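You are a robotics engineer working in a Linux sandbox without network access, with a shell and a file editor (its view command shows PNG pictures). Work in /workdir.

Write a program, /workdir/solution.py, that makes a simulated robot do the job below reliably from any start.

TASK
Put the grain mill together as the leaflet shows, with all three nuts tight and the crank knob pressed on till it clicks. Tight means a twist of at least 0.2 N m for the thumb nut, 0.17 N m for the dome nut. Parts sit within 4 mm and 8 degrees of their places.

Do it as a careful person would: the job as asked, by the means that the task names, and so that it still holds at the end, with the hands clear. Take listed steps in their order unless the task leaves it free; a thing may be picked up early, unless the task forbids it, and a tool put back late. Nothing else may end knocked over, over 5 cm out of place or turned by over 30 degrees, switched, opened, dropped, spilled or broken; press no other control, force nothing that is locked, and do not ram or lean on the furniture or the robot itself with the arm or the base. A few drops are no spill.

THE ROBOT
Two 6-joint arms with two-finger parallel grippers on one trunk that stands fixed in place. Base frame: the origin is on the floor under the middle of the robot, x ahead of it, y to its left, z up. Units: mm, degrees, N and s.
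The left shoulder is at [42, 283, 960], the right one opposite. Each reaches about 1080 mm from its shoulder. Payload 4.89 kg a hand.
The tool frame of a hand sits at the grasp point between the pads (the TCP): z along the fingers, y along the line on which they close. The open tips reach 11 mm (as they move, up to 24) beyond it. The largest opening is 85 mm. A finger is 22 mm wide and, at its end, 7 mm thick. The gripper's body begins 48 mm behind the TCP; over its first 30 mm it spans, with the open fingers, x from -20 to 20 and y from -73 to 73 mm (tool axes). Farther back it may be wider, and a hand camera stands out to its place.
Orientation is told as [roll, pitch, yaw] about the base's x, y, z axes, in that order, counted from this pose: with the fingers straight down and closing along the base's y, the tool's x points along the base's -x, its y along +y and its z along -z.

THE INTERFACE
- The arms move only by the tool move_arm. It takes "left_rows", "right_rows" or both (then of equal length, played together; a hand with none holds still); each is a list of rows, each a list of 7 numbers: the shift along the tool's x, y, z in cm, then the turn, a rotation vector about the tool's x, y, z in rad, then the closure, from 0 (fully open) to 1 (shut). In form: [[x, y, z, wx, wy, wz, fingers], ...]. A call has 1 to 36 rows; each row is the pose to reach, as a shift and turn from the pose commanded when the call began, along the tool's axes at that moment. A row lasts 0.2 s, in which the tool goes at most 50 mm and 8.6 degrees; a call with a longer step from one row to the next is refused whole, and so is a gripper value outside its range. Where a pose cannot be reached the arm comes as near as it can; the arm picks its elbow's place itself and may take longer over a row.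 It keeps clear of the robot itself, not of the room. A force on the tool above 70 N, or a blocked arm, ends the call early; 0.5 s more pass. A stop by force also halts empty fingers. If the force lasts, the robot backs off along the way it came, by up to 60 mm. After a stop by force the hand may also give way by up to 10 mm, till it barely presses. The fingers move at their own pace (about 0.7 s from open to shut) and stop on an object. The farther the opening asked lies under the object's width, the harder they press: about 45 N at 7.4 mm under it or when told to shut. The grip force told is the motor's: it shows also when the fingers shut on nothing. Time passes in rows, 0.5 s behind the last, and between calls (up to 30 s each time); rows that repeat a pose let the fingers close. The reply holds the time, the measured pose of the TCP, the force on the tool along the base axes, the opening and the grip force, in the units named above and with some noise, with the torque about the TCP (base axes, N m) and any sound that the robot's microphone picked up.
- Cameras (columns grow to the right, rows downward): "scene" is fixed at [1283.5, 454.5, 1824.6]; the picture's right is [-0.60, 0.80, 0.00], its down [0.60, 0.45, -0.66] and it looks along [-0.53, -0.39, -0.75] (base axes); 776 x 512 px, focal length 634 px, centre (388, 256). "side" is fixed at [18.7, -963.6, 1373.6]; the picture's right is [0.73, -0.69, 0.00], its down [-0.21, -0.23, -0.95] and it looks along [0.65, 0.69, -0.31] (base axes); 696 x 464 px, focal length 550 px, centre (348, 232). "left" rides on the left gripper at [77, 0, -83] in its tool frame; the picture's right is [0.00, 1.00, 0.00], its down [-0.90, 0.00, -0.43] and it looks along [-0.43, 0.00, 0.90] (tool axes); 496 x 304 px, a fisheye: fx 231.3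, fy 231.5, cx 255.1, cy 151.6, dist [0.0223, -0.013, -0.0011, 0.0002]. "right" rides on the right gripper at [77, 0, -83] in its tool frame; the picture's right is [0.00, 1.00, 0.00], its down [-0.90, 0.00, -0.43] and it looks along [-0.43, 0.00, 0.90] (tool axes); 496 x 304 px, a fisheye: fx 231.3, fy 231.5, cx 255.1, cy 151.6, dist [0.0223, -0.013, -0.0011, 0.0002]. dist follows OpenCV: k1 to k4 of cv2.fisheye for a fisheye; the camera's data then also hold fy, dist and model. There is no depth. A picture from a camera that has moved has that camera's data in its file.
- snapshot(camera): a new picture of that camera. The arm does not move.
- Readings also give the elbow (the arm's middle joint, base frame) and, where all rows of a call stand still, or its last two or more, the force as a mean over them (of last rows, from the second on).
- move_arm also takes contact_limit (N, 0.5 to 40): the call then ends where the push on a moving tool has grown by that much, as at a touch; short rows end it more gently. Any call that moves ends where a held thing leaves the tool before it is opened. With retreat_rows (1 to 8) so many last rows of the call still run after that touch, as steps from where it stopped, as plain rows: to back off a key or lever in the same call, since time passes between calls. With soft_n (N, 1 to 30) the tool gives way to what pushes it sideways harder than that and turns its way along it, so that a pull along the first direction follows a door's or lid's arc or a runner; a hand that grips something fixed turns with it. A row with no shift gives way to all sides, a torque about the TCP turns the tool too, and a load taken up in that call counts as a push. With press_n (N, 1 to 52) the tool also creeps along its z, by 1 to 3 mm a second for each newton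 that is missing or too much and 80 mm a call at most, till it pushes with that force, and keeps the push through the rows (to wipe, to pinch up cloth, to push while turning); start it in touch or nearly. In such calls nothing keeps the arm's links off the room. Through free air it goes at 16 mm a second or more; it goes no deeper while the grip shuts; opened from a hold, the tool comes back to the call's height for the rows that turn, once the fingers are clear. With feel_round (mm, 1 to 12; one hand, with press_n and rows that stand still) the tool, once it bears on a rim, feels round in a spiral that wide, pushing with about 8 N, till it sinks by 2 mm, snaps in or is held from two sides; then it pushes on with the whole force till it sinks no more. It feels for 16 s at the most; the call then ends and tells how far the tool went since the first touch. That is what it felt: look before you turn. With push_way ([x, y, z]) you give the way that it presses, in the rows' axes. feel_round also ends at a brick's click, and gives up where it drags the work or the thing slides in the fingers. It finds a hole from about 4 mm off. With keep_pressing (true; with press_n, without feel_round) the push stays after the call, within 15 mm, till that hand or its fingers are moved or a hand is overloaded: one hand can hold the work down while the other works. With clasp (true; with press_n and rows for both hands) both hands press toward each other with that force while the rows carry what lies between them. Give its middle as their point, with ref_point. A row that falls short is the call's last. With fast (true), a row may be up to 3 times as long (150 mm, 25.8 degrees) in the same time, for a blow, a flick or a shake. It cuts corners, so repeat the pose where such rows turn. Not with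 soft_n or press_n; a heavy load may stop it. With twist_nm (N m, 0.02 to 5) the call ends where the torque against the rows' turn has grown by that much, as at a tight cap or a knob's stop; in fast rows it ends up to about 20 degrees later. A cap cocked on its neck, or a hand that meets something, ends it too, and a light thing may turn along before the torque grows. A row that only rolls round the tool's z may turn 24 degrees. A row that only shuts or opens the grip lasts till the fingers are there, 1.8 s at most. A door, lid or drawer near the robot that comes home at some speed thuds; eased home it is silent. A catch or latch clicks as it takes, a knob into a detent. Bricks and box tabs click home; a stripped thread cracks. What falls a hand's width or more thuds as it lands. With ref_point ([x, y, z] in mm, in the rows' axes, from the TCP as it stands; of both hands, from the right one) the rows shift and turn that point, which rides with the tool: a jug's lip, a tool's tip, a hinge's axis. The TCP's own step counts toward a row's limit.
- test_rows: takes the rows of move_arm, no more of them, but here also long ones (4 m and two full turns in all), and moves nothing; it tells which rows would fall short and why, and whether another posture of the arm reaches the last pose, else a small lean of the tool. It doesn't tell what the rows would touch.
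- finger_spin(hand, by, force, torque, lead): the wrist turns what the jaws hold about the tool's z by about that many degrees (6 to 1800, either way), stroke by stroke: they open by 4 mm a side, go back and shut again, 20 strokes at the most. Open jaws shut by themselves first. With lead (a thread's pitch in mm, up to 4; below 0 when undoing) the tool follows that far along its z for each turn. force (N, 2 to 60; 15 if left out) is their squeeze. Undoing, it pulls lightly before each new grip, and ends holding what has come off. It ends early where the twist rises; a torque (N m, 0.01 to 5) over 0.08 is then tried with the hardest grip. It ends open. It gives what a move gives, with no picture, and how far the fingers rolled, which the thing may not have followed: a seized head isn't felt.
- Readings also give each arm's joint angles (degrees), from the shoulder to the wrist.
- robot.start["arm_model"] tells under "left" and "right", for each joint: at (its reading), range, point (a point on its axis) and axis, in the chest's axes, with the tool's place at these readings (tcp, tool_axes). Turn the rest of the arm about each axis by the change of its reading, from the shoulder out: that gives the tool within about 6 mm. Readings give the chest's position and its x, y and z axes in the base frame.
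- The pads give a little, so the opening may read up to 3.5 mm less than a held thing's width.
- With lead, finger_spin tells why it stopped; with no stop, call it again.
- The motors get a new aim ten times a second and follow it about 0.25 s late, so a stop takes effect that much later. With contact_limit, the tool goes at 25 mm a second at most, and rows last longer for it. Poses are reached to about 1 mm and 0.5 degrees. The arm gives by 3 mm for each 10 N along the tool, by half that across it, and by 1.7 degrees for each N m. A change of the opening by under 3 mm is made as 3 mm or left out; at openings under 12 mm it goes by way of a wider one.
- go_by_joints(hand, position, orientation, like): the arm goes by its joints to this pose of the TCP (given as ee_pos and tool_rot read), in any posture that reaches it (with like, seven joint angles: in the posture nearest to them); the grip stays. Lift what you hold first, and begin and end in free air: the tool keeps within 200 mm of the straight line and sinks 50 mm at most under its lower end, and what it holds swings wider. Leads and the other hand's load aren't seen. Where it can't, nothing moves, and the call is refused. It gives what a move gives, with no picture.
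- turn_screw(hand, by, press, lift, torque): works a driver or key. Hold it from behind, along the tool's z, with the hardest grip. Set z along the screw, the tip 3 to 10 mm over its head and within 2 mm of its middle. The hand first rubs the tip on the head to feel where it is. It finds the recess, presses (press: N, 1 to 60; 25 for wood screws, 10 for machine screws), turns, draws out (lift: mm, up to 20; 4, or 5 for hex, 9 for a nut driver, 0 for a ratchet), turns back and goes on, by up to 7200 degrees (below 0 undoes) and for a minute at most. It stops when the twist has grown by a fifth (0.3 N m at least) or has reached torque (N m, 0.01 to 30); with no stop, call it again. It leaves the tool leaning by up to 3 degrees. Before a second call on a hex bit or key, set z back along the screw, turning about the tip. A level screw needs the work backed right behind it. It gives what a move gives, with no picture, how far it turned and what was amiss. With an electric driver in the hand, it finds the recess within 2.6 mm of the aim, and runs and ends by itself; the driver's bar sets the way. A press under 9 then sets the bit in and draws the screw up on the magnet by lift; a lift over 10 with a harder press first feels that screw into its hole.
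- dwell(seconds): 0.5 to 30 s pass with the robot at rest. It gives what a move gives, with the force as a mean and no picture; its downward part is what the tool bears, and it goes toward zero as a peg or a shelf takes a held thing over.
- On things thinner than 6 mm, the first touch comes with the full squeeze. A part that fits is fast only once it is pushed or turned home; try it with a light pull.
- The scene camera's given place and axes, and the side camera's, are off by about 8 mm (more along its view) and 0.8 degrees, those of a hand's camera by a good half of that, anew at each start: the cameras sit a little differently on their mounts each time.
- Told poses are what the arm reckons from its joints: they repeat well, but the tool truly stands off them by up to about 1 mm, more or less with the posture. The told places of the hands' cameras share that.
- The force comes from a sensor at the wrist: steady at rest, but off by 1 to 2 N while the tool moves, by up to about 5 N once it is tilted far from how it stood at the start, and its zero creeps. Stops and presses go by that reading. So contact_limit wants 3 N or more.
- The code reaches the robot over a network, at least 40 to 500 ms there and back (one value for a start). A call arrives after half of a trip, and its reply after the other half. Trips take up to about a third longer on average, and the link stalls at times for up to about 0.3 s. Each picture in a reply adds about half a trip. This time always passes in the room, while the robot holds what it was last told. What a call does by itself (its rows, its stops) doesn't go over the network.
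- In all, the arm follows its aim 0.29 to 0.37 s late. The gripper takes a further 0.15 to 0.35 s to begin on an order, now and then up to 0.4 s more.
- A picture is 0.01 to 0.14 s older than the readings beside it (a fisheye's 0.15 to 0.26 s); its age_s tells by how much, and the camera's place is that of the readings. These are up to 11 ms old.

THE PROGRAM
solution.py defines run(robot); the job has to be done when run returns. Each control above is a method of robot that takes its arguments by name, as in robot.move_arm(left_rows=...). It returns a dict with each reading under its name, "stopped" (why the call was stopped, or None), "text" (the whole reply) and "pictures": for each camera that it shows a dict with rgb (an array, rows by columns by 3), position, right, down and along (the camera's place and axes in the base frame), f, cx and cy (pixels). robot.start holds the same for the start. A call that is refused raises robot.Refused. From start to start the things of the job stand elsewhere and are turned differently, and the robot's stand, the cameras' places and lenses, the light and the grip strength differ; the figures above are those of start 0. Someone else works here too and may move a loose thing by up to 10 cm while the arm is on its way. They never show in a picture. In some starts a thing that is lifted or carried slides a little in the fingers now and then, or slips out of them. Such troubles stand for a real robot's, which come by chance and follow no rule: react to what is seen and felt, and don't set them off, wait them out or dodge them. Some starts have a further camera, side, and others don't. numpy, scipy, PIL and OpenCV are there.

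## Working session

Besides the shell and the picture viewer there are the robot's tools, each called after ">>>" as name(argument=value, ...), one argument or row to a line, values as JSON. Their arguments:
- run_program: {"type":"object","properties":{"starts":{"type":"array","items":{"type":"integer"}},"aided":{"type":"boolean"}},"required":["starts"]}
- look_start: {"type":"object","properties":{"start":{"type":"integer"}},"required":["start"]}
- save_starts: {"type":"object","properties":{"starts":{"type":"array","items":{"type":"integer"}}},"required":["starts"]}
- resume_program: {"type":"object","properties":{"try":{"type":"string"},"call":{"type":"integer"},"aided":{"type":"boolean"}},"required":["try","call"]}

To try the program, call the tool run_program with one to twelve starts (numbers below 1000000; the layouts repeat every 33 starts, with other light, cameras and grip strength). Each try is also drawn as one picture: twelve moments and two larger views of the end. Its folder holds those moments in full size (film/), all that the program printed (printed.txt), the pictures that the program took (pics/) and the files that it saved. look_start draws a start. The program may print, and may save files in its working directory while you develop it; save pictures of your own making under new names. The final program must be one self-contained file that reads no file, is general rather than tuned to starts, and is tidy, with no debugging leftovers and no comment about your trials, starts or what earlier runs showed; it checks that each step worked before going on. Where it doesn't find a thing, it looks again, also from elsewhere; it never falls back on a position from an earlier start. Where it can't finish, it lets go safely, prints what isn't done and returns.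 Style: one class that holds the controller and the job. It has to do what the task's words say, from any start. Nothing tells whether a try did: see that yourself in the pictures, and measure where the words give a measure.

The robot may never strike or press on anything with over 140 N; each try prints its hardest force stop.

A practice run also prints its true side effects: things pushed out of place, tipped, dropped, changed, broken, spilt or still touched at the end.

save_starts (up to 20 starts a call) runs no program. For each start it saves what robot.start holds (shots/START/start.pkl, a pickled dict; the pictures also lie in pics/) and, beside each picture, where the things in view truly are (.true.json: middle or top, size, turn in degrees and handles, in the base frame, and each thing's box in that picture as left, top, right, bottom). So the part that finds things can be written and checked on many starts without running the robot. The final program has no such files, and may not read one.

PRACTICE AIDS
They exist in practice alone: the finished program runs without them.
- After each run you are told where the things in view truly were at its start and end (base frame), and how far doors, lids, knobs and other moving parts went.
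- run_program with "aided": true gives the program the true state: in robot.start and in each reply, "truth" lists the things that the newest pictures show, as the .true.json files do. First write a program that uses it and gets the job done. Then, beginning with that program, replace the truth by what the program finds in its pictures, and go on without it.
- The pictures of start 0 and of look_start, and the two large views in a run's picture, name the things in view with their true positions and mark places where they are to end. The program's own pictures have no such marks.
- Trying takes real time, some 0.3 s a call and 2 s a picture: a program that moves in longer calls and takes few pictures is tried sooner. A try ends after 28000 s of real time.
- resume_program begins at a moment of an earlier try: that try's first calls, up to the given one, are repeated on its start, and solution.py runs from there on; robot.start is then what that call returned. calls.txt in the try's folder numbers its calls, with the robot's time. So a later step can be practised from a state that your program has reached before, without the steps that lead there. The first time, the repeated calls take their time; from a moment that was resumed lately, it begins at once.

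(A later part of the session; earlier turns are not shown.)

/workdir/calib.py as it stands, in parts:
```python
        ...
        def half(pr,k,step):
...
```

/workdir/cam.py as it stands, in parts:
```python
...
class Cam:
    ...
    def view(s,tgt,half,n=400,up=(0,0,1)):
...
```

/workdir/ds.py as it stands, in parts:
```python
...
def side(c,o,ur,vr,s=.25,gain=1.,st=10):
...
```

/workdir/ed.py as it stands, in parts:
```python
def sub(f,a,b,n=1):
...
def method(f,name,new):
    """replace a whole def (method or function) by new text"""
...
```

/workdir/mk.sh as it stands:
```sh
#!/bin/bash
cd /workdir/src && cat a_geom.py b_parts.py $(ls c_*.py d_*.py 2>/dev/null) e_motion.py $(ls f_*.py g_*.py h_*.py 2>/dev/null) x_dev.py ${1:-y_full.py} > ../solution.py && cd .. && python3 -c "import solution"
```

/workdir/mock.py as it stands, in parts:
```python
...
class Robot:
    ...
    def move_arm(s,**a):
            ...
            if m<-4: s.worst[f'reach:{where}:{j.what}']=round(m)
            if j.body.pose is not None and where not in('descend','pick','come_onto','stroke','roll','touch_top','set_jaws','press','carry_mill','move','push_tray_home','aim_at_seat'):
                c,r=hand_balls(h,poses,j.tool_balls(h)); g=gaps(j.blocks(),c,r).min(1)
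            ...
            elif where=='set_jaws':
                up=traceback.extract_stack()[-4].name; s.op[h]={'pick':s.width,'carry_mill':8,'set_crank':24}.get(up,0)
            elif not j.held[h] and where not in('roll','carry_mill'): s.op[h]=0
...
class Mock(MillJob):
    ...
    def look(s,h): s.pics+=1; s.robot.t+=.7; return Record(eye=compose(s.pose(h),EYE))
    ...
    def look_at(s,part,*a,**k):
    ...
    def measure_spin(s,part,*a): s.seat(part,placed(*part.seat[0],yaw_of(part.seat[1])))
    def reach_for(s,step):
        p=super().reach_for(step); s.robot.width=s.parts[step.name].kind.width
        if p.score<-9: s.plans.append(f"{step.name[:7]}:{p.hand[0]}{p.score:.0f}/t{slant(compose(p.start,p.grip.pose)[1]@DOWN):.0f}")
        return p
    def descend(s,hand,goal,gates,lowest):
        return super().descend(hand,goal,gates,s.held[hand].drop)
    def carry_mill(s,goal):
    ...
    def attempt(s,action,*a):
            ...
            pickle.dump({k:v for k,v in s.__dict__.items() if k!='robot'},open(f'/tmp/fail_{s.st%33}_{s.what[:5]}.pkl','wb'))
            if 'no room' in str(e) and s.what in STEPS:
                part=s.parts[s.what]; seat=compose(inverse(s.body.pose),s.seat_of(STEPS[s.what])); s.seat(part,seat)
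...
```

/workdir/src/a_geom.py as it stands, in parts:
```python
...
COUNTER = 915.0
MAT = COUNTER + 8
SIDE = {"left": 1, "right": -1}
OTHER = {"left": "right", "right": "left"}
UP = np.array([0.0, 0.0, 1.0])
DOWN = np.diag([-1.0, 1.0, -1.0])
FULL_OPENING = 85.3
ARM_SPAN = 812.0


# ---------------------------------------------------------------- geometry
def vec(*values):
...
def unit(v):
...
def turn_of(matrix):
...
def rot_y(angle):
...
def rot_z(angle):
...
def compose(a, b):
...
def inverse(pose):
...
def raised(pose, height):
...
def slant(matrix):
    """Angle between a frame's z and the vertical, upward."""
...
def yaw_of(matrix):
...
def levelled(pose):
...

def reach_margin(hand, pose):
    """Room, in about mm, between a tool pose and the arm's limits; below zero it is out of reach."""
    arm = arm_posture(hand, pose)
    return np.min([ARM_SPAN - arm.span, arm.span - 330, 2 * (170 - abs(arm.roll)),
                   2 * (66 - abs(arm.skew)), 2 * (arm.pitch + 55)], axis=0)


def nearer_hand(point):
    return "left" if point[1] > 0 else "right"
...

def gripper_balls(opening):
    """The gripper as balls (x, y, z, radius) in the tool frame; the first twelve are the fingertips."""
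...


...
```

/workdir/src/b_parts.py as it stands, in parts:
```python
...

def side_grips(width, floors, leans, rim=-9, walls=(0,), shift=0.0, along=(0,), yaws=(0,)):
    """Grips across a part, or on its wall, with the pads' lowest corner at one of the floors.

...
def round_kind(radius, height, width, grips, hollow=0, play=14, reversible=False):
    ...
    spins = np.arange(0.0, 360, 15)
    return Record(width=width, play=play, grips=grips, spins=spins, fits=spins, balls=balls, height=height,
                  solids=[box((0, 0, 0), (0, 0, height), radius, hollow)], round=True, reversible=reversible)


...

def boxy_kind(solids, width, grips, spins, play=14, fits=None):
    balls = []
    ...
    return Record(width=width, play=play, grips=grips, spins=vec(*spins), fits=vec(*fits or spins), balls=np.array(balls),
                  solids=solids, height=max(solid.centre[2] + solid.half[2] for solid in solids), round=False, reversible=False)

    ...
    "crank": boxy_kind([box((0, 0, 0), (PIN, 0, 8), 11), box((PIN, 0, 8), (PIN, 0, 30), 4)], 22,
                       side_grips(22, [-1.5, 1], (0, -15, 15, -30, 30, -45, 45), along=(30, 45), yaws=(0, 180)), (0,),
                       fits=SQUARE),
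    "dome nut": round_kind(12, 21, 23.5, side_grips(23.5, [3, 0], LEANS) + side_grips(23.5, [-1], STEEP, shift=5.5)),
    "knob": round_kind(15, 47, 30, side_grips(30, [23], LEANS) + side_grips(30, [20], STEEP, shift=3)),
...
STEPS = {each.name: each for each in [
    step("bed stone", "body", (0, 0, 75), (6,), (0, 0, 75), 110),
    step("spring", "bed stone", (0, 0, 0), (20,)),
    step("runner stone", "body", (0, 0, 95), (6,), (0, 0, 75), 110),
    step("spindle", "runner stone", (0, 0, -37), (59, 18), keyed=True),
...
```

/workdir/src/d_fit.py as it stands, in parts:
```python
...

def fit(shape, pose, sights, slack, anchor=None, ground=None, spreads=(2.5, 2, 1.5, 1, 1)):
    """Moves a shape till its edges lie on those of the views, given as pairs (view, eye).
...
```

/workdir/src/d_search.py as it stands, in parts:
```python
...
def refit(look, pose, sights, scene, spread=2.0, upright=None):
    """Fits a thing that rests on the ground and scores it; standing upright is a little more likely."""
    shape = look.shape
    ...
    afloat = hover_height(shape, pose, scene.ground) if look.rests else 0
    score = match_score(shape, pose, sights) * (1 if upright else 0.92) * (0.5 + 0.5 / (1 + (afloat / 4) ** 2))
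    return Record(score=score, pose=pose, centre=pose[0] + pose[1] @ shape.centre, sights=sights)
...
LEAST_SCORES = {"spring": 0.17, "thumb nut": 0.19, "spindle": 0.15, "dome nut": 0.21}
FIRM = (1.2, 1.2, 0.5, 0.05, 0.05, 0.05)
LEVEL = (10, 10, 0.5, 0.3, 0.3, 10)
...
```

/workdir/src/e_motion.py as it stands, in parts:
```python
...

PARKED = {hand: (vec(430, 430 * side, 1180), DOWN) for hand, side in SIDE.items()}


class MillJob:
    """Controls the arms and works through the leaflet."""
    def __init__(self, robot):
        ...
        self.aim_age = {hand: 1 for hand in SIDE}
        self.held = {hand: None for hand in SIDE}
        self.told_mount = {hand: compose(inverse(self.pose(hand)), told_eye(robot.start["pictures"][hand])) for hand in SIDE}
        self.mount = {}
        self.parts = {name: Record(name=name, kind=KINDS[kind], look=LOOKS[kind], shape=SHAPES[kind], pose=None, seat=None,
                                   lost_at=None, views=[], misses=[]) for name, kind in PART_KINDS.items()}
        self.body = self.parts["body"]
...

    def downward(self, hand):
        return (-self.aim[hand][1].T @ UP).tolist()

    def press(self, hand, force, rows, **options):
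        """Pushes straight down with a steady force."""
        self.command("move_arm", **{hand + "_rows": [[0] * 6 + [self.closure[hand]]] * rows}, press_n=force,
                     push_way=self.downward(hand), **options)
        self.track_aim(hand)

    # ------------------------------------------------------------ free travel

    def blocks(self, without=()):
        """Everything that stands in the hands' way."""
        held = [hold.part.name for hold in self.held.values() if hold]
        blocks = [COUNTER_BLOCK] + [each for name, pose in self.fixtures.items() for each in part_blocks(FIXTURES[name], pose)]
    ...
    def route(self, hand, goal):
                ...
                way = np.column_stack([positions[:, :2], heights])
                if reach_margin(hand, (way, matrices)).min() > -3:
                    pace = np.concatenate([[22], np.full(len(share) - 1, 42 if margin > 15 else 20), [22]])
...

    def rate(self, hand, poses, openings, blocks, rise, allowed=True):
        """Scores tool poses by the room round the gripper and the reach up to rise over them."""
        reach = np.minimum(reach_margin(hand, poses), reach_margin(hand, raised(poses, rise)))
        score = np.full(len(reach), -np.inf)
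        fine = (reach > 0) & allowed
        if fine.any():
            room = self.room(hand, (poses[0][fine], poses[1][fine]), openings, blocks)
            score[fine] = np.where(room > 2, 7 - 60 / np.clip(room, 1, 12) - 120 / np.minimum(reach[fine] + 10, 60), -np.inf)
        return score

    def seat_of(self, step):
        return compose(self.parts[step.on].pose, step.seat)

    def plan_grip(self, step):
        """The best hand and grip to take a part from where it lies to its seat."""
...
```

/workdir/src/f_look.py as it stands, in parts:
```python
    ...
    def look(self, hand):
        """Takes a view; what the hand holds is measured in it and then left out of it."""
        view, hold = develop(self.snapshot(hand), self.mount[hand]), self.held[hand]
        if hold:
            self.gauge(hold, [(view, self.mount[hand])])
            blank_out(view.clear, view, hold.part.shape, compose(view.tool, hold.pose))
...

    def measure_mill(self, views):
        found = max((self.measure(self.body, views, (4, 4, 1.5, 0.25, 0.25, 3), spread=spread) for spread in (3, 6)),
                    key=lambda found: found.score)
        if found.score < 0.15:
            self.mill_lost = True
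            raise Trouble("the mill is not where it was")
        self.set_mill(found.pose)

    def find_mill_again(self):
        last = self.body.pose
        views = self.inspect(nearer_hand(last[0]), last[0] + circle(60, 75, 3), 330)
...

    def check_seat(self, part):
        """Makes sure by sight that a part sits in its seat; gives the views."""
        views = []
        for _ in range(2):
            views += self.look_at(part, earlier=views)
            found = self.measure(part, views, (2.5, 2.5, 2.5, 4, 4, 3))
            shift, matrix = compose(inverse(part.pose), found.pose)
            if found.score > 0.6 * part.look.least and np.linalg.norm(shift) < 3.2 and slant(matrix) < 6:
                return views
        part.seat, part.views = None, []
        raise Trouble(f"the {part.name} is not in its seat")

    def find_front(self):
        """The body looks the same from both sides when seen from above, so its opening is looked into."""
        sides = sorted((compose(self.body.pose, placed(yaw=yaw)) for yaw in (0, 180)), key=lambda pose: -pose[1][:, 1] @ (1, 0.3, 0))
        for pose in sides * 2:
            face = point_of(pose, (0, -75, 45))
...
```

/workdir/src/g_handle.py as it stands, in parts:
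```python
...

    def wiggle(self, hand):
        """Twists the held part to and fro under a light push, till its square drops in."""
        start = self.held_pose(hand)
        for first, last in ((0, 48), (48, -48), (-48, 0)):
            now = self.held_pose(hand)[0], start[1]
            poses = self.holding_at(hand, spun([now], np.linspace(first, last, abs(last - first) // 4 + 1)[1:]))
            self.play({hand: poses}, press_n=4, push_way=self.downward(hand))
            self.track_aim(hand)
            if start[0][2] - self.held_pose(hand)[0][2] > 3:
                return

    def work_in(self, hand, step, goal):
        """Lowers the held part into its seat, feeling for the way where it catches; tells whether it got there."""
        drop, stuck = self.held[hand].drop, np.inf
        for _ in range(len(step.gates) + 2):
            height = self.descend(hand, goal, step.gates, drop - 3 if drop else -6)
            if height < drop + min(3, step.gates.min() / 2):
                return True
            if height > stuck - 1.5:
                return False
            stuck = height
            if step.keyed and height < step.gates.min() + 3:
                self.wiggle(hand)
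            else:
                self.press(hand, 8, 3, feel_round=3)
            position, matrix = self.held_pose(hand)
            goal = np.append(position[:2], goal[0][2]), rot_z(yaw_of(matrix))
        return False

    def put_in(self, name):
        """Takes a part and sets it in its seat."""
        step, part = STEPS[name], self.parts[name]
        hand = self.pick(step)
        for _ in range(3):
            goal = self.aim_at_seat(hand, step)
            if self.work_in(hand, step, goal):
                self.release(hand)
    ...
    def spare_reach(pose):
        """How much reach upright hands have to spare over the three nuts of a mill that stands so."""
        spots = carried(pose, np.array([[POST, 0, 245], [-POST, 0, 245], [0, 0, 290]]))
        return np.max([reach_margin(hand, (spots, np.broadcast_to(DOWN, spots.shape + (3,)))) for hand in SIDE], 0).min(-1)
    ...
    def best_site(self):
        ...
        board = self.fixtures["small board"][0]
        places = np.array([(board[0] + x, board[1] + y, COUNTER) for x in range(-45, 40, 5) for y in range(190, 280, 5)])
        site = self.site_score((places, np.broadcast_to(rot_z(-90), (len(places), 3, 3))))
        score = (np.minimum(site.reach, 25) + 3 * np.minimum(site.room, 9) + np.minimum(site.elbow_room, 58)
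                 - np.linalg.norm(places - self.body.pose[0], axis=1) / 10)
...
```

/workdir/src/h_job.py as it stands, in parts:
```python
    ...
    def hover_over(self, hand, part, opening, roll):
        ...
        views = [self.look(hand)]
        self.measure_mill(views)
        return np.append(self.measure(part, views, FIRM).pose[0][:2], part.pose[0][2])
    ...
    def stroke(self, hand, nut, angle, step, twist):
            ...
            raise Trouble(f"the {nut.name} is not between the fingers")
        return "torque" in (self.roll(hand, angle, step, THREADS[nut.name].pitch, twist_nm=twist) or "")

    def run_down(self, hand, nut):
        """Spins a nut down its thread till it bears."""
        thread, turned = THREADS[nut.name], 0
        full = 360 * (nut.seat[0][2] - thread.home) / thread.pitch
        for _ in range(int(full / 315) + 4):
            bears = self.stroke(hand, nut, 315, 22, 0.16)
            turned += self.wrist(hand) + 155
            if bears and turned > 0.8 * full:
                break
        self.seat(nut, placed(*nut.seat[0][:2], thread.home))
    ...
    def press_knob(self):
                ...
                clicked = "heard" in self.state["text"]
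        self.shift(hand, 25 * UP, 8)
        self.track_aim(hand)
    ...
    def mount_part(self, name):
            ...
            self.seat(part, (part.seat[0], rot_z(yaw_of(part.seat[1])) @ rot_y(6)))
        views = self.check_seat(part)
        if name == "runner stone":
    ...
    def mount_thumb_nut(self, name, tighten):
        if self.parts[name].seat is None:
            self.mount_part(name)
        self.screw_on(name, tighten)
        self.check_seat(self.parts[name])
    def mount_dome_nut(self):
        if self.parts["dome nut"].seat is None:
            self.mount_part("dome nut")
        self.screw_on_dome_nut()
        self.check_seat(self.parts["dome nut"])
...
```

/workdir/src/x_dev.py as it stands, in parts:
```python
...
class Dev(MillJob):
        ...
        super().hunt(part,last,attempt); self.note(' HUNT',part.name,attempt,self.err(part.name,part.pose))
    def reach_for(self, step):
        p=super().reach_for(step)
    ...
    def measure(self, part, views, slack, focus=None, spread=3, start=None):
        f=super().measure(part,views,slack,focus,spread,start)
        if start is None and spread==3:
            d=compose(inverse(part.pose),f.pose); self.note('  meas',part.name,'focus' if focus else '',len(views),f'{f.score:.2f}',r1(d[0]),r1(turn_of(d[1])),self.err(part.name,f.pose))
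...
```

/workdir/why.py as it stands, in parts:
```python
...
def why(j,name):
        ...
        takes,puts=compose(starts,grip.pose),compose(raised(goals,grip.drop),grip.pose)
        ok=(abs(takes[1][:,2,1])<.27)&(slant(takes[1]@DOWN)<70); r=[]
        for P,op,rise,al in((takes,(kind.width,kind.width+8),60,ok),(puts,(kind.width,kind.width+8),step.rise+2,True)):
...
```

```bash
cd /workdir; python3 - <<'E'
from ed import *
# --- geometry: keep away from the parked hand
sub('a_geom.py','ARM_SPAN = 812.0\n','ARM_SPAN = 812.0\nPARKED = {hand: (np.array([420.0, 490 * side, 1180]), DOWN) for hand, side in SIDE.items()}\n')
method('a_geom.py','reach_margin','''
def reach_margin(hand, pose):
    """Room, in about mm, between a tool pose and the arm's limits or the other, parked hand; below zero it is out of reach."""
    arm = arm_posture(hand, pose)
    apart = np.linalg.norm((np.concatenate([pose[0][..., None, :], arm.joints], -2) - PARKED[OTHER[hand]][0])[..., :2], axis=-1)
    return np.min([ARM_SPAN - arm.span, arm.span - 330, 2 * (170 - abs(arm.roll)),
                   2 * (66 - abs(arm.skew)), 2 * (arm.pitch + 55), apart.min(-1) - 210], axis=0)
''')
sub('e_motion.py','''PARKED = {hand: (vec(430, 430 * side, 1180), DOWN) for hand, side in SIDE.items()}


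''','')
# --- grips
method('b_parts.py','side_grips','''
def side_grips(width, floors, leans, rim=-9, walls=(0,), shift=0.0, along=(0,), yaws=(0,), cost=0):
    """Grips across a part, or on its wall, with the pads' lowest corner at one of the floors.

    What stands round the seat reaches up to rim, so from a lower grip the part has to drop home.
    A shift toward the hand keeps the pads off the ground where the part lies on its side."""
    grips = []
    for (rank, floor), lean, wall, x, yaw in product(enumerate(floors), leans, walls, along, yaws):
        matrix = rot_z(yaw) @ rot_y(lean) @ DOWN
        focus = rot_z(yaw) @ vec(shift * np.sign(lean), wall, floor + 11 * (abs(matrix[2, 0]) + abs(matrix[2, 2])))
        grips.append(Record(pose=(focus + rot_z(yaws[0])[:, 0] * x - matrix[:, 2] * (tip_reach(width) - 11), matrix), width=width,
                            drop=max(rim + 1.5 - floor, 0), cost=cost + abs(lean) / 15 + 2 * rank + shift / 2))
    return grips


def end_grips(length, radius):
    """Grips on the two ends of a round part that lies on its side."""
    matrices = [np.column_stack([(0, side, 0), (0, 0, side), (1, 0, 0)]) for side in (1.0, -1.0)]
    return [Record(pose=(vec(radius / 2 - tip_reach(length), 0, length / 2), matrix), width=length, drop=0, cost=3)
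            for matrix in matrices]
''')
sub('b_parts.py','''    return Record(width=width, play=play, grips=grips, spins=spins, fits=spins, balls=balls, height=height,
''','''    return Record(width=width, play=play, grips=grips, spins=spins, fits=spins, balls=balls, height=height,
                  spare_grips=end_grips(height, radius) if radius < 20 else [],
''')
sub('b_parts.py','play=14, fits=None):','play=14, fits=None, spare_grips=()):')
sub('b_parts.py','''                  solids=solids, height=max(solid.centre[2] + solid.half[2] for solid in solids), round=False, reversible=False)''',
'''                  spare_grips=spare_grips, solids=solids, round=False, reversible=False,
                  height=max(solid.centre[2] + solid.half[2] for solid in solids))''')
sub('b_parts.py','''along=(30, 45), yaws=(0, 180)), (0,),
                       fits=SQUARE),''','''along=(30, 45), yaws=(0, 180))
                       + side_grips(22, [0], (0, -30, 30), along=(23, 62), yaws=(0, 180), cost=4), (0,), fits=SQUARE,
                       spare_grips=side_grips(8, [11], (0, -25, 25), along=(PIN,), yaws=SQUARE)),''')
# --- planning
method('e_motion.py','plan_grip','''
    def plan_grip(self, part, goals, rise, grips):
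        """The best hand, grip and goal to take a part from where it lies, coming in from rise over the goal."""
        kind, best = part.kind, None
        blocks = self.blocks(without=[part.name])
        pose = levelled(part.pose) if kind.round else part.pose
        starts = spun([pose, compose(pose, (kind.height * UP, DOWN))] if kind.reversible else [pose], kind.spins)
        for grip, hand, play in product(sorted(grips, key=lambda grip: grip.cost), SIDE, (kind.play, 7)):
            cost = grip.cost + (kind.play - play) / 2
            if best and best.score > -cost:
                continue
            takes, puts = compose(starts, grip.pose), compose(raised(goals, grip.drop), grip.pose)
            take = self.rate(hand, takes, (grip.width, grip.width + play), blocks, 50) - strain(takes[1])
            if take.max() == -np.inf:
                continue
            for matrix in part.misses:
                take -= 15 * (np.einsum("nij,ij->n", takes[1], matrix) > 2.8)
            put = self.rate(hand, puts, (grip.width, grip.width + 8), blocks, rise)
            roll = arm_posture(hand, takes).roll[:, None], arm_posture(hand, puts).roll
            score = take[:, None] + put - cost - (abs(roll[0] - roll[1]) + abs(roll[0]) / 2) / 120
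            i, j = np.unravel_index(score.argmax(), score.shape)
            if score[i, j] > (best.score if best else -np.inf):
                best = Record(part=part, score=score[i, j], hand=hand, grip=grip, play=play,
                              start=(starts[0][i], starts[1][i]), goal=(goals[0][j], goals[1][j]))
        return best

    def plan_step(self, part):
        step = STEPS[part.name]
        return self.plan_grip(part, spun([self.seat_of(step)], part.kind.fits), step.rise + 2, part.kind.grips)

    def free_places(self, part):
        """A few flat places near a part with much room round them."""
        board = self.fixtures["small board"][0]
        spots = board + np.stack(np.meshgrid(np.arange(-70, 41, 10), np.arange(-240, 800, 10), [0]), -1).reshape(-1, 3)
        blocks = self.blocks(without=[part.name])
        aside = block_offsets(blocks, spots)[0]
        spots[:, 2] = np.where(aside < 0, blocks[:, -1], 0).max(1)
        level = abs(blocks[:, -1] - spots[:, 2:]) < 0.1
        room = np.where(blocks[:, -1] > spots[:, 2:] + 0.1, aside, 99).min(1) - part.shape.size / 2
        flat = (spots[:, 2] < MAT + 2) & (np.where(level, aside, 0).min(1) < -min(part.shape.size / 2 + 12, 50)) & (room > 12)
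        score = np.where(flat, np.minimum(room, 45) - np.linalg.norm(spots - part.pose[0], axis=1) / 25, -np.inf)
        places = []
        while len(places) < 4 and score.max() > -np.inf:
            places.append(spots[score.argmax()])
            score[np.linalg.norm(spots - places[-1], axis=1) < 90] = -np.inf
        return places

    def plan_move(self, part):
        """A grip that takes a part to a free place: upright, or else lying with its top toward the robot."""
        kind, places = part.kind, self.free_places(part)
        lying = [rot_z(yaw) @ rot_y(90) for yaw in (150, 180, 210)] if kind.round and kind.spare_grips else []
        for matrices, spins in (([np.eye(3)], np.arange(0, 360, 30)), (lying, (0, 180))):
            goals = [(place + resting_offset(part.shape, matrix), matrix) for place in places for matrix in matrices]
            plan = goals and self.plan_grip(part, spun(goals, spins), 40, [*kind.grips, *kind.spare_grips])
            if plan:
                return plan
        return None
''')
method('e_motion.py','rate','''
    def rate(self, hand, poses, openings, blocks, rise, allowed=True):
        """Scores tool poses by the room round the gripper and the reach up to rise over them."""
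        reach = np.minimum(reach_margin(hand, poses), reach_margin(hand, raised(poses, rise)))
        score = np.full(len(reach), -np.inf)
        fine = (reach > 0) & (abs(poses[1][:, 2, 1]) < 0.45) & (poses[1][:, 2, 2] < 0.1) & allowed
        if fine.any():
            room = self.room(hand, (poses[0][fine], poses[1][fine]), openings, blocks)
            score[fine] = np.where(room > 2, 7 - 60 / np.clip(room, 1, 12) - 120 / np.minimum(reach[fine] + 10, 60), -np.inf)
        return score
''')
sub('a_geom.py','''def gripper_balls(opening):''','''def strain(matrices):
    """How awkward it is to pick something up with the tool leaning so, or with one finger lower than the other."""
    return (slant(matrices @ DOWN) / 40) ** 2 + (matrices[..., 2, 1] / 0.14) ** 2


def backed_off(pose, distance):
    """A tool pose drawn up from a grip, in the plane between the fingers."""
    return pose[0] + distance * unit(UP - pose[1][:, 1] * pose[1][2, 1]), pose[1]


def gripper_balls(opening):''')
sub('d_fit.py','''def fit(shape, pose''','''def resting_offset(shape, matrix):
    """Where a shape's origin is, from a spot on the ground, when it rests on that spot turned so."""
    return np.append(-(matrix @ shape.centre)[:2], -(shape.cloud @ matrix[2]).min())


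def fit(shape, pose''')
sub('e_motion.py','''                if reach_margin(hand, (way, matrices)).min() > -3:''','''                if reach_margin(hand, (way, matrices)).min() > min(reach_margin(hand, start), 0) - 3 * (6 if margin < 8 else 1):''')
sub('e_motion.py','lost_at=None, views=[], misses=[])','lost_at=None, perched=False, views=[], misses=[])')
sub('e_motion.py','''        self.held = {hand: None for hand in SIDE}
''','''        self.held = {hand: None for hand in SIDE}
        self.idle_force = {hand: 0.0 for hand in SIDE}
''')
method('e_motion.py','press','''
    def press(self, hand, force, rows, **options):
        """Pushes straight down with a steady force."""
        self.bear_along(hand, force, (np.array([self.aim[hand][0]] * rows), np.array([self.aim[hand][1]] * rows)), **options)

    def bear_along(self, hand, force, poses, **options):
        """Follows level poses while pushing straight down; the wrist's sensor reads some force in free air, too."""
        self.play({hand: poses}, press_n=float(np.clip(force + self.idle_force[hand], 1, 52)),
                  push_way=(-self.aim[hand][1].T @ UP).tolist(), **options)
        self.aim[hand][0][2] = self.pose(hand)[0][2]
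''')
method('e_motion.py','downward','')
# --- looking
sub('f_look.py','''        view, hold = develop(self.snapshot(hand), self.mount[hand]), self.held[hand]
''','''        view, hold = develop(self.snapshot(hand), self.mount[hand]), self.held[hand]
        self.idle_force[hand] = self.force(hand)[2]
''')
method('f_look.py','gauge','''
    def gauge(self, hold, view, mount):
        """Measures how a part lies in the fingers: as it was gripped, unless it has clearly slid down or swung.

        One view tells little about distance, so the fits stay close to what they start from."""
        shape, sights, sag = hold.part.shape, [(view, mount)], unit(-view.tool[1][2] * [1, 0, 1])
        fits = []
        for slide, swing in product((0, 2.5, 5, 8, 12), (0, -6, 6, -13, 13, -22, 22)):
            start = compose((vec(0, 0, tip_reach(hold.width) - 11) + slide * sag, rot_y(swing)),
                            raised(hold.gripped, 11 - tip_reach(hold.width)))
            pose = fit(shape, start, sights, (0.3, 0.1, 0.3, 0.4, 1.2, 0.4) if fits else (0.1, 0.1, 0.12, 0.4, 0.4, 0.4))
            fits.append(Record(pose=pose, score=edge_score(shape, pose, sights), worth=1 - slide / 100 - abs(swing) / 200))
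        best = max(fits, key=lambda found: found.score * found.worth)
        if best.score > max(1.3 * fits[0].score, 0.3):
            hold.gripped = best.pose
        else:
            best = fits[0]
        hold.pose, hold.score = best.pose, best.score
''')
sub('f_look.py','self.gauge(hold, [(view, self.mount[hand])])','self.gauge(hold, view, self.mount[hand])')
method('f_look.py','measure_mill','''
    def measure_mill(self, views):
        start = placed(*self.body.pose[0][:2], COUNTER, yaw_of(self.body.pose[1]))
        found = max((self.measure(self.body, views, (4, 4, 0.02, 0.01, 0.01, 3), None, spread, start) for spread in (3, 6)),
                    key=lambda found: found.score)
        if found.score < 0.3:
            self.mill_lost = True
            raise Trouble("the mill is not where it was")
        self.set_mill(found.pose)
''')
method('f_look.py','check_seat','''
    def check_seat(self, part):
        """Makes sure by sight that a part sits in its seat; gives the views."""
        views = []
        for again in (False, True):
            views += self.look_at(part, earlier=views)
            fits = [self.measure(part, views, (2.5, 2.5, 2.5, 4, 4, 3), start=raised(part.pose, lift))
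                    for lift in ((0, 4, 8, 14, 21) if again else (0,))]
            found = max(fits, key=lambda found: found.score)
            shift, matrix = compose(inverse(part.pose), found.pose)
            if found.score > 0.3 and np.linalg.norm(shift * [1, 1, 0.5 if part.name in THREADS else 1]) < 3.2 and slant(matrix) < 7:
                return views
        part.seat, part.views, part.perched = None, [], found.score > 0.3
        part.pose, part.lost_at = found.pose if part.perched else None, part.pose[0]
        raise Trouble(f"the {part.name} is not in its seat")
''')
sub('d_search.py','FIRM = (1.2, 1.2, 0.5, 0.05, 0.05, 0.05)','FIRM = (0.5, 0.5, 0.03, 0.05, 0.05, 0.05)')
sub('d_search.py','''    """Fits a thing that rests on the ground and scores it; standing upright is a little more likely."""''','''    """Fits a thing that rests on the ground and scores it; it stands upright more likely, and never tilts just a little."""''')
sub('d_search.py','''    score = match_score(shape, pose, sights) * (1 if upright else 0.92) * (0.5 + 0.5 / (1 + (afloat / 4) ** 2))''',
'''    likely = 1 if upright else 0.92 if slant(pose[1]) > 300 / shape.size else 0.75
    score = match_score(shape, pose, sights) * likely * (0.5 + 0.5 / (1 + (afloat / 4) ** 2))''')
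# --- handling
method('g_handle.py','reach_for','''
    def still_there(self, plan):
        """Looks at a part from just over its grip and corrects the plan; tells whether the part shows where it was."""
        part = plan.part
        before, after = sights_of(part.views), sights_of([self.look(plan.hand)])
        scene = self.scene([part.name])
        pose = self.keyed(part, refit(part.look, part.pose, before + after, scene).pose)
        if edge_score(part.shape, pose, after) < 0.4 * edge_score(part.shape, pose, before):
            return False
        afloat = hover_height(part.shape, pose, scene.ground)
        pose = raised(pose, -afloat * (abs(afloat) < 2))
        plan.start, part.pose = compose(compose(pose, inverse(part.pose)), plan.start), pose
        return True

    def reach_for(self, part, planner):
        """Brings an open hand over a part that is still where it was seen; gives the plan for the grip, if there is one."""
        doubted, perched, part.perched = None, part.perched, False
        for _ in range(4):
            plan = part.pose is not None and planner(part)
            if not perched:
                self.locate(part, plan and plan.hand)
                plan = planner(part)
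            if not plan:
                return None
            self.park(OTHER[plan.hand])
            self.closure[plan.hand] = closure_for(plan.grip.width + plan.play)
            self.travel({plan.hand: backed_off(compose(plan.start, plan.grip.pose), 40)}, rest=3)
            if perched or self.still_there(plan) or doubted is not None and np.linalg.norm(doubted - part.pose[0]) < 3:
                return plan
            doubted = part.pose[0]
        raise Trouble(f"the {part.name} does not stay in its place")
''')
method('g_handle.py','pick','''
    def grasp(self, plan):
        """Goes down onto a part from over its grip and takes it up."""
        part, hand, take = plan.part, plan.hand, compose(plan.start, plan.grip.pose)
        self.glide({hand: take}, 5, contact_limit=8)
        if self.miss(hand, take) < 4:
            self.set_jaws([hand], 0)
        if self.miss(hand, take) > 4 or abs(self.opening(hand) - plan.grip.width) > 3.5:
            part.misses.append(take[1])
            raise Trouble(f"the grip on the {part.name} missed")
        planned = inverse(plan.grip.pose)
        pose = compose(inverse(self.pose(hand)), plan.start)[0] * [1, 0, 1] + planned[0] * [0, 1, 0], planned[1]
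        self.held[hand] = Record(part=part, pose=pose, gripped=pose, width=self.opening(hand), drop=plan.grip.drop,
                                 origin=plan.start)
        self.shift(hand, 36 * UP, 8, rest=0)

    def make_room(self, part):
        """Moves a part that cannot be taken straight to its seat, or else what is next to it, to a free place."""
        loose = [other for other in self.parts.values() if other.seat is None and other.pose is not None
                 and other.name not in ("body", "spindle", "tray") and np.linalg.norm(other.pose[0] - part.pose[0]) < 110]
        for other in sorted(loose, key=lambda other: np.linalg.norm(other.pose[0] - part.pose[0])):
            plan = self.plan_move(other) and self.reach_for(other, self.plan_move)
            if plan:
                self.grasp(plan)
                self.held[plan.hand].origin = plan.goal
                self.let_go(plan.hand)
                other.views, other.misses = [], []
                return
        raise Trouble(f"there is no room to grip the {part.name}")

    def pick(self, part):
        """Takes a part up, so that it can go into its seat; gives the hand that holds it."""
        for _ in range(4):
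            plan = self.reach_for(part, self.plan_step)
            if plan:
                self.grasp(plan)
                return plan.hand
            self.make_room(part)
        raise Trouble(f"the {part.name} cannot be gripped")
''')
sub('g_handle.py','hand = self.pick(step)','hand = self.pick(part)')
sub('h_job.py','hand = self.pick(step)','hand = self.pick(tray)')
method('g_handle.py','wiggle','''
    def wiggle(self, hand):
        """Twists the held part to and fro under a light push, till its square drops in."""
        start = self.held_pose(hand)
        for first, last in ((0, 48), (48, -48), (-48, 0)):
            now = self.held_pose(hand)[0], start[1]
            angles = np.linspace(first, last, abs(last - first) // 4 + 1)[1:]
            self.bear_along(hand, 3, self.holding_at(hand, spun([now], angles)))
            if start[0][2] - self.held_pose(hand)[0][2] > 3:
                return

    def circle_in(self, hand):
        """Slides the held part round in widening circles under a light push, till it sinks."""
        top = self.pose(hand)[0][2]
        for radius in (1.6, 2.5, 3.4, 4.3):
            position, matrix = self.aim[hand]
            ring = position + np.vstack([circle(radius, 0, int(8 * radius)), np.zeros((2, 3))])
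            self.bear_along(hand, 3.5, (ring, np.array([matrix] * len(ring))))
            if top - self.pose(hand)[0][2] > 2.2:
                return

    def is_caught(self, hand):
        """Tells whether the held part sits on something that keeps it from going sideways."""
        middle, places = self.aim[hand], []
        for across in (2.2, -2.2, 0):
            self.glide({hand: (middle[0] + across * unit(vec(1, 1, 0)) + 0.8 * UP, middle[1])}, rest=2)
            self.aim[hand] = middle[0] + across * unit(vec(1, 1, 0)) + 0.8 * UP, middle[1]
            places.append(self.pose(hand)[0][:2])
        return np.linalg.norm(places[0] - places[1]) < 2.2
''')
method('g_handle.py','work_in','''
    def work_in(self, hand, step, goal):
        """Lowers the held part into its seat, feeling for the way where it catches; tells whether it got there."""
        drop, last, stuck = self.held[hand].drop, step.gates.min(), np.inf
        for _ in range(len(step.gates) + 2):
            height = self.descend(hand, goal, step.gates, drop - 3 if drop else -6)
            jammed = height > stuck - 1.5
            if step.name in THREADS:
                if height < last + 2 and self.is_caught(hand):
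                    return True
            elif height < last - (2 if jammed else 3.5):
                if height > drop + 4:
                    self.press(hand, 7, 8)
                return self.held_pose(hand)[0][2] - goal[0][2] < drop + 12
            if jammed:
                return False
            stuck = height
            if step.keyed and height < last + 3:
                self.wiggle(hand)
            else:
                self.circle_in(hand)
            position, matrix = self.held_pose(hand)
            goal = np.append(position[:2], goal[0][2]), rot_z(yaw_of(matrix))
        return False
''')
sub('b_parts.py','''step("bed stone", "body", (0, 0, 75), (6,),''','''step("bed stone", "body", (0, 0, 75), (8,),''')
sub('b_parts.py','''step("runner stone", "body", (0, 0, 95), (6,),''','''step("runner stone", "body", (0, 0, 95), (8,),''')
sub('g_handle.py','''np.array([[POST, 0, 245], [-POST, 0, 245], [0, 0, 290]])''','''np.array([[POST, 0, 248], [-POST, 0, 248], [0, 0, 290], [PIN, 0, 305]])''')
sub('g_handle.py','over the three nuts of a mill','over the nuts and the knob of a mill')
sub('g_handle.py','for x in range(-45, 40, 5)','for x in range(-65, 40, 5)')
sub('g_handle.py','np.minimum(site.reach, 25) +','1.5 * np.minimum(site.reach, 14) +')
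sub('h_job.py','''        self.shift(hand, 25 * UP, 8)''','''        self.shift(hand, 14 * UP, 8)''')
# nuts keep their height up to date
sub('h_job.py','''        return "torque" in (self.roll(hand, angle, step, THREADS[nut.name].pitch, twist_nm=twist) or "")''',
'''        thread, start = THREADS[nut.name], self.wrist(hand)
        stopped = self.roll(hand, angle, step, thread.pitch, twist_nm=twist)
        height = nut.seat[0][2] - thread.pitch * (self.wrist(hand) - start) / 360
        self.seat(nut, placed(*nut.seat[0][:2], max(height, thread.home)))
        return "torque" in (stopped or "")''')
method('h_job.py','run_down','''
    def run_down(self, hand, nut):
        """Spins a nut down its thread till it bears."""
        thread = THREADS[nut.name]
        for _ in range(int(360 / 315 * (nut.seat[0][2] - thread.home) / thread.pitch) + 4):
            if self.stroke(hand, nut, 315, 22, 0.16) and nut.seat[0][2] < thread.home + 1.5:
                break
        self.seat(nut, placed(*nut.seat[0][:2], thread.home))
''')
sub('h_job.py','''        if self.parts[name].seat is None:
            self.mount_part(name)
        self.screw_on''','''        self.mount_part(name)
        self.screw_on''')
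sub('h_job.py','''        if self.parts["dome nut"].seat is None:
            self.mount_part("dome nut")
''','''        self.mount_part("dome nut")
''')
# dev
method('x_dev.py','gauge','''
    def gauge(self, hold, view, mount):
        old=hold.gripped; super().gauge(hold,view,mount); c=hold.part.shape.centre
        self.note('  gauge' if hold.gripped is old else '  gauge SLID',r1(point_of(hold.pose,c)-point_of(old,c)),r1(turn_of(hold.pose[1]@old[1].T)),f'{hold.score:.2f}',self.err(hold.part.name,compose(view.tool,hold.pose)))
''')
method('x_dev.py','reach_for','''
    def reach_for(self, part, planner):
        p=super().reach_for(part,planner)
        self.note(' plan',planner.__name__,*(p and (p.hand,f'{p.score:.1f} cost {p.grip.cost:.1f} play {p.play} tilt {slant(compose(p.start,p.grip.pose)[1]@DOWN):.0f} drop {p.grip.drop}',self.err(part.name,part.pose)) or ['NONE'])); return p
    def is_caught(self,hand):
        r=super().is_caught(hand); self.note('  caught',r,[r1(t[3][hand+'_ee_pos']) for t in self.trace[-3:]]); return r
    def still_there(self,plan):
        r=super().still_there(plan)
        if not r: self.note('  NOT THERE')
        return r
''')
sub('x_dev.py','if start is None and spread==3:','if spread==3 and (start is None or part is self.body or slack[0]==2.5):')
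s=open('mock.py').read()
s=s.replace('''    def reach_for(s,step):
        p=super().reach_for(step); s.robot.width=s.parts[step.name].kind.width
        if p.score<-9: s.plans.append(f"{step.name[:7]}:''','''    def still_there(s,plan): s.look(plan.hand); return True
    def is_caught(s,hand): return True
    def reach_for(s,step,planner):
        p=super().reach_for(step,planner)
        if not p: return p
        s.robot.width=p.grip.width
        if planner.__name__=='plan_move': s.plans.append(f'SHIFT{r1(p.goal[0]-s.fixtures["small board"][0],0)}w{p.grip.width}t{slant(p.goal[1]):.0f}')
        if p.score<-14 or planner.__name__=='plan_move': s.plans.append(f"{step.name[:7]}:''')
s=s.replace("{'pick':s.width","{'grasp':s.width").replace("'descend','pick'","'descend','grasp'").replace("return super().descend(hand,goal,gates,s.held[hand].drop)","return super().descend(hand,goal,gates,s.held[hand].drop if lowest!=-4 else 0)")
s=s.replace("if 'no room' in str(e) and","if 'grip' in str(e) and")
open('mock.py','w').write(s)
E
./mk.sh; bash mall.sh | cut -c1-420
```

```text
0 cpu13 t1192 n308 p121 MOVE[-52.0, 8.0]-91 !!mount_knob: there is no room to grip the knob @mount_part>put_in>pick {'reach:peer_past:bed stone': -16, 'reach:aim_at_seat:bed stone': -7, 'reach:peer_past:runner stone': -16, 'reach:aim_at_seat:runner stone': -8}
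1 cpu15 t1349 n357 p137 MOVE[-2.0, 4.0]-93 collar:r-21/t14 knob:r-18/t22 {}
2 cpu15 t1313 n348 p134 missing spring MOVE[-13.0, 19.0]-90 MOVE[0.0, 0.0]-86 !!mount_tray: there is no room to grip the tray @slide_tray_in>pick {'reach:peer_past:spindle': -15}
3 cpu18 t1290 n338 p130 !!spring: there is no room to grip the spring @put_in>pick {'reach:peer_past:spindle': -8}
4 cpu16 t1341 n355 p137 MOVE[2.0, 4.0]-12 collar:r-16/t15 {}
5 cpu17 t1371 n357 p137 MOVE[1.0, 3.0]-91 {'reach:peer_past:bed stone': -16, 'reach:aim_at_seat:bed stone': -6, 'reach:peer_past:runner stone': -16, 'reach:aim_at_seat:runner stone': -8}
6 cpu13 t1307 n342 p135 spring:r-16/t28 feed co:r-16/t45 {'reach:peer_past:spindle': -10, 'reach:peer_past:hopper': -12, 'reach:aim_at_seat:hopper': -10, 'reach:peer_past:collar': -5}
7 cpu15 t1335 n355 p137 MOVE[-0.0, 12.0]2 {}
8 cpu16 t1259 n330 p129 MOVE[-30.0, 13.0]-5 !!mount_tray: there is no room to grip the tray @slide_tray_in>pick {}
9 cpu17 t1339 n354 p137 MOVE[2.0, 12.0]3 {'reach:peer_past:spring': -6}
10 cpu18 t1342 n353 p137 MOVE[-42.0, 19.0]0 crank:r-28/t30 {'reach:peer_past:bed stone': -14, 'reach:aim_at_seat:bed stone': -4, 'reach:peer_past:runner stone': -14, 'reach:aim_at_seat:runner stone': -5}
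11 cpu17 t1313 n343 p132 MOVE[11.0, 5.0]5 !!crank: there is no room to grip the crank @put_in>pick knob:r-22/t18 {'reach:peer_past:runner stone': -8}
12 cpu13 t1345 n355 p137 MOVE[1.0, 10.0]80 {}
13 cpu13 t1336 n355 p137 MOVE[-28.0, 8.0]-13 knob:r-21/t25 {'reach:peer_past:spindle': -4}
14 cpu14 t1284 n335 p130 !!crank: there is no room to grip the crank @put_in>pick {}
15 cpu13 t1324 n351 p137 missing spring MOVE[1.0, 15.0]-12 {}
16 cpu12 t1160 n302 p119 !!mount_knob: there is no room to grip the knob @mount_part>put_in>pick {'reach:peer_past:collar': -8, 'reach:aim_at_seat:collar': -4}
17 cpu13 t1379 n366 p139 MOVE[-3.0, 16.0]-90 MOVE[0.0, 0.0]-85 {}
18 cpu14 t1338 n343 p135 collar:r-41/t36 knob:r-20/t16 {}
19 cpu14 t1387 n367 p139 MOVE[-1.0, 23.0]-90 MOVE[0.0, 0.0]-90 {'reach:peer_past:bed stone': -13, 'reach:peer_past:runner stone': -13, 'reach:aim_at_seat:runner stone': -4}
20 cpu15 t1308 n342 p135 {}
21 cpu12 t1289 n346 p132 MOVE[32.0, 11.0]-1 !!collar: there is no room to grip the collar @put_in>pick {}
22 cpu11 t1140 n298 p116 MOVE[1.0, 25.0]2 !!feed cone: there is no room to grip the feed cone @put_in>pick !!mount_knob: there is no room to grip the knob @mount_part>put_in>pick {}
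24 cpu15 t1355 n357 p137 MOVE[-0.0, 9.0]-10 collar:r-15/t15 {'reach:peer_past:bed stone': -18, 'reach:aim_at_seat:bed stone': -9, 'reach:peer_past:spring': -6, 'reach:peer_past:runner stone': -18, 'reach:aim_at_seat:runner stone': -10}
25 cpu12 t1330 n348 p135 {'reach:peer_past:bed stone': -9, 'reach:peer_past:runner stone': -9}
27 cpu12 t1350 n358 p137 MOVE[-2.0, 17.0]7 {}
28 cpu13 t1353 n354 p137 MOVE[-91.0, 38.0]100 knob:l-21/t25 {}
29 cpu13 t1328 n354 p137 MOVE[1.0, 13.0]-9 {}
```

```bash
cd /workdir; python3 - <<'E'
from ed import *
sub('e_motion.py','- 3 * (6 if margin < 8 else 1):','- 3:')
E
./mk.sh; OMP_NUM_THREADS=1 python3 - <<'E'
from why import *
for f,n in (('16_knob','knob'),('21_colla','collar'),('11_crank','crank')):
    f=glob.glob(f'/tmp/fail_{f[:2]}_*'); j=load(f[0]); p=j.parts[n]
    print(f,n,r1(p.pose[0]),r1(j.free_places(p)), p.seat)
E
```

```text
['/tmp/fail_16_mount.pkl'] knob [701.1, -339.8, 933.1] [] None
['/tmp/fail_21_colla.pkl'] collar [828.0, -207.9, 924.6] [] None
['/tmp/fail_11_crank.pkl'] crank [587.9, -249.7, 916.4] [] None
```

```bash
cd /workdir; python3 - <<'E'
from ed import *
method('e_motion.py','free_places','''
    def free_places(self, part):
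        """A few flat places near a part with much room round them."""
        board, blocks = self.fixtures["small board"][0], self.blocks(without=[part.name])
        spots = board + np.stack(np.meshgrid(np.arange(-70, 41, 10), np.arange(-240, 800, 10), [0]), -1).reshape(-1, 3)
        ring = spots[:, None] + circle(min(part.shape.size / 2 + 12, 45), 0, 8)
        floors = np.where(block_offsets(blocks, ring)[0] < 0, blocks[:, -1], 0).max(-1)
        spots[:, 2] = floors.max(1)
        room = np.where(blocks[:, -1] > spots[:, 2:] + 0.1, block_offsets(blocks, spots)[0], 99).min(1) - part.shape.size / 2
        fine = (spots[:, 2] < MAT + 2) & (np.ptp(floors, axis=1) < 1) & (room > 12)
        score = np.where(fine, np.minimum(room, 45) - np.linalg.norm(spots - part.pose[0], axis=1) / 25, -np.inf)
        places = []
        while len(places) < 4 and score.max() > -np.inf:
            places.append(spots[score.argmax()])
            score[np.linalg.norm(spots - places[-1], axis=1) < 90] = -np.inf
        return places
''')
s=open('why.py').read()
s=s.replace("ok=(abs(takes[1][:,2,1])<.27)&(slant(takes[1]@DOWN)<70)","ok=(abs(takes[1][:,2,1])<.45)&(slant(takes[1]@DOWN)<95)")
open('why.py','w').write(s)
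E
./mk.sh; export OMP_NUM_THREADS=1; rm /tmp/fail_*; (python3 mock.py '[33,35,36,41,44]' > o0.txt & python3 mock.py '[47,49,54,55]' > o1.txt; wait); cat o0.txt o1.txt | cut -c1-400; python3 why.py
```

```text
0 cpu14 t1186 n307 p121 MOVE[-52.0, 8.0]-91 !!mount_knob: there is no room to grip the knob @mount_part>put_in>pick {}
2 cpu18 t1312 n348 p134 missing spring MOVE[-13.0, 19.0]-90 MOVE[0.0, 0.0]-86 !!mount_tray: there is no room to grip the tray @slide_tray_in>pick {}
3 cpu14 t1357 n356 p140 SHIFT[-10.0, 510.0, 9.0]w30t0 feed co:r-8/t10 spring:r-20/t15 feed co:l-15/t30 {}
8 cpu14 t1259 n330 p129 MOVE[-30.0, 13.0]-5 !!mount_tray: there is no room to grip the tray @slide_tray_in>pick {}
11 cpu15 t1395 n367 p142 MOVE[11.0, 5.0]5 SHIFT[-15.0, 730.0, 9.0]w8t0 crank:l-0/t0 knob:r-21/t18 {}
14 cpu16 t1366 n358 p140 SHIFT[-35.0, 620.0, 8.0]w8t0 crank:l-1/t0 {}
16 cpu19 t1360 n359 p140 SHIFT[60.0, -72.0, 24.0]w47t90 knob:r-13/t9 {}
21 cpu17 t1375 n368 p142 MOVE[32.0, 11.0]-1 SHIFT[-51.0, -175.0, 11.0]w20t90 collar:r-15/t15 collar:r-18/t30 {}
22 cpu3 t140 n38 p17 MOVE[1.0, 25.0]2 !!runner stone: no free way to a pose @put_in>pick>reach_for>reach_for>locate>confirm>inspect>park {}
0 knob tilt 102 (-4.7, 'r', 90, [(-2.7, -14, 2.2), (-4.7, -20, 13.2)]) (-23.9, 'r', 75, [(-23.9, -73, -23.9), (8.6, 20, 15.1)])
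2 tray tilt 0 (-2.2, 'l', 15, [(-2.2, 97, -2.2), (10.5, 122, 10.5)]) (-2.8, 'l', 0, [(14.4, 110, 14.4), (-2.8, 110, -2.8)])
8 tray tilt 1 (-2.8, 'l', 0, [(5.9, 12, 14.0), (-2.8, 110, -2.8)]) (-2.8, 'l', 0, [(-2.3, 24, -2.3), (-2.8, 110, -2.8)])
```

```bash
cd /workdir; OMP_NUM_THREADS=1 python3 - <<'E'
from why import *
j=load('/tmp/fail_22_runne.pkl')
for h in SIDE:
    a=arm_posture(h,j.aim[h]); print(h,r1(j.aim[h][0]),r1(turn_of(j.aim[h][1]@DOWN)),reach_margin(h,j.aim[h]),r1([a.span,a.roll,a.skew,a.pitch]),r1(j.body.pose[0]))
    j.state=dict(start0); c,r=hand_balls(h,j.aim[h],j.tool_balls(h)); print([float(lift_needed(j.blocks(),c,r+m)) for m in (28,18,10,5)])
j=load('/tmp/fail_0_mount.pkl'); p=j.parts['knob']; print(r1(p.pose[0]),r1(p.pose[1][:,2],2),r1(j.fixtures['small board'][0]))
cv2.imwrite('v.png',plan_map(j,'knob',150,1.3))
E
```

```text
left [420.0, 490.0, 1180.0] [-0.0, 0.0, -0.0] 110.0 [521.4, 32.3, -0.0, -0.0] [619.8, 78.6, 915.0]
[-223.1900634765625, -233.1900634765625, -241.1900634765625, -246.1900634765625]
right [612.3, 65.7, 1054.6] [-20.9, -12.1, -118.6] 20.624232870608694 [791.4, 155.2, -8.7, -18.1] [619.8, 78.6, 915.0]
[95.68582970125442, -1.075439453125, -9.075439453125, -14.075439453125]
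[829.1, -223.1, 939.4] [0.98, 0.05, -0.21] [749.8, -255.4, 915.1]
```

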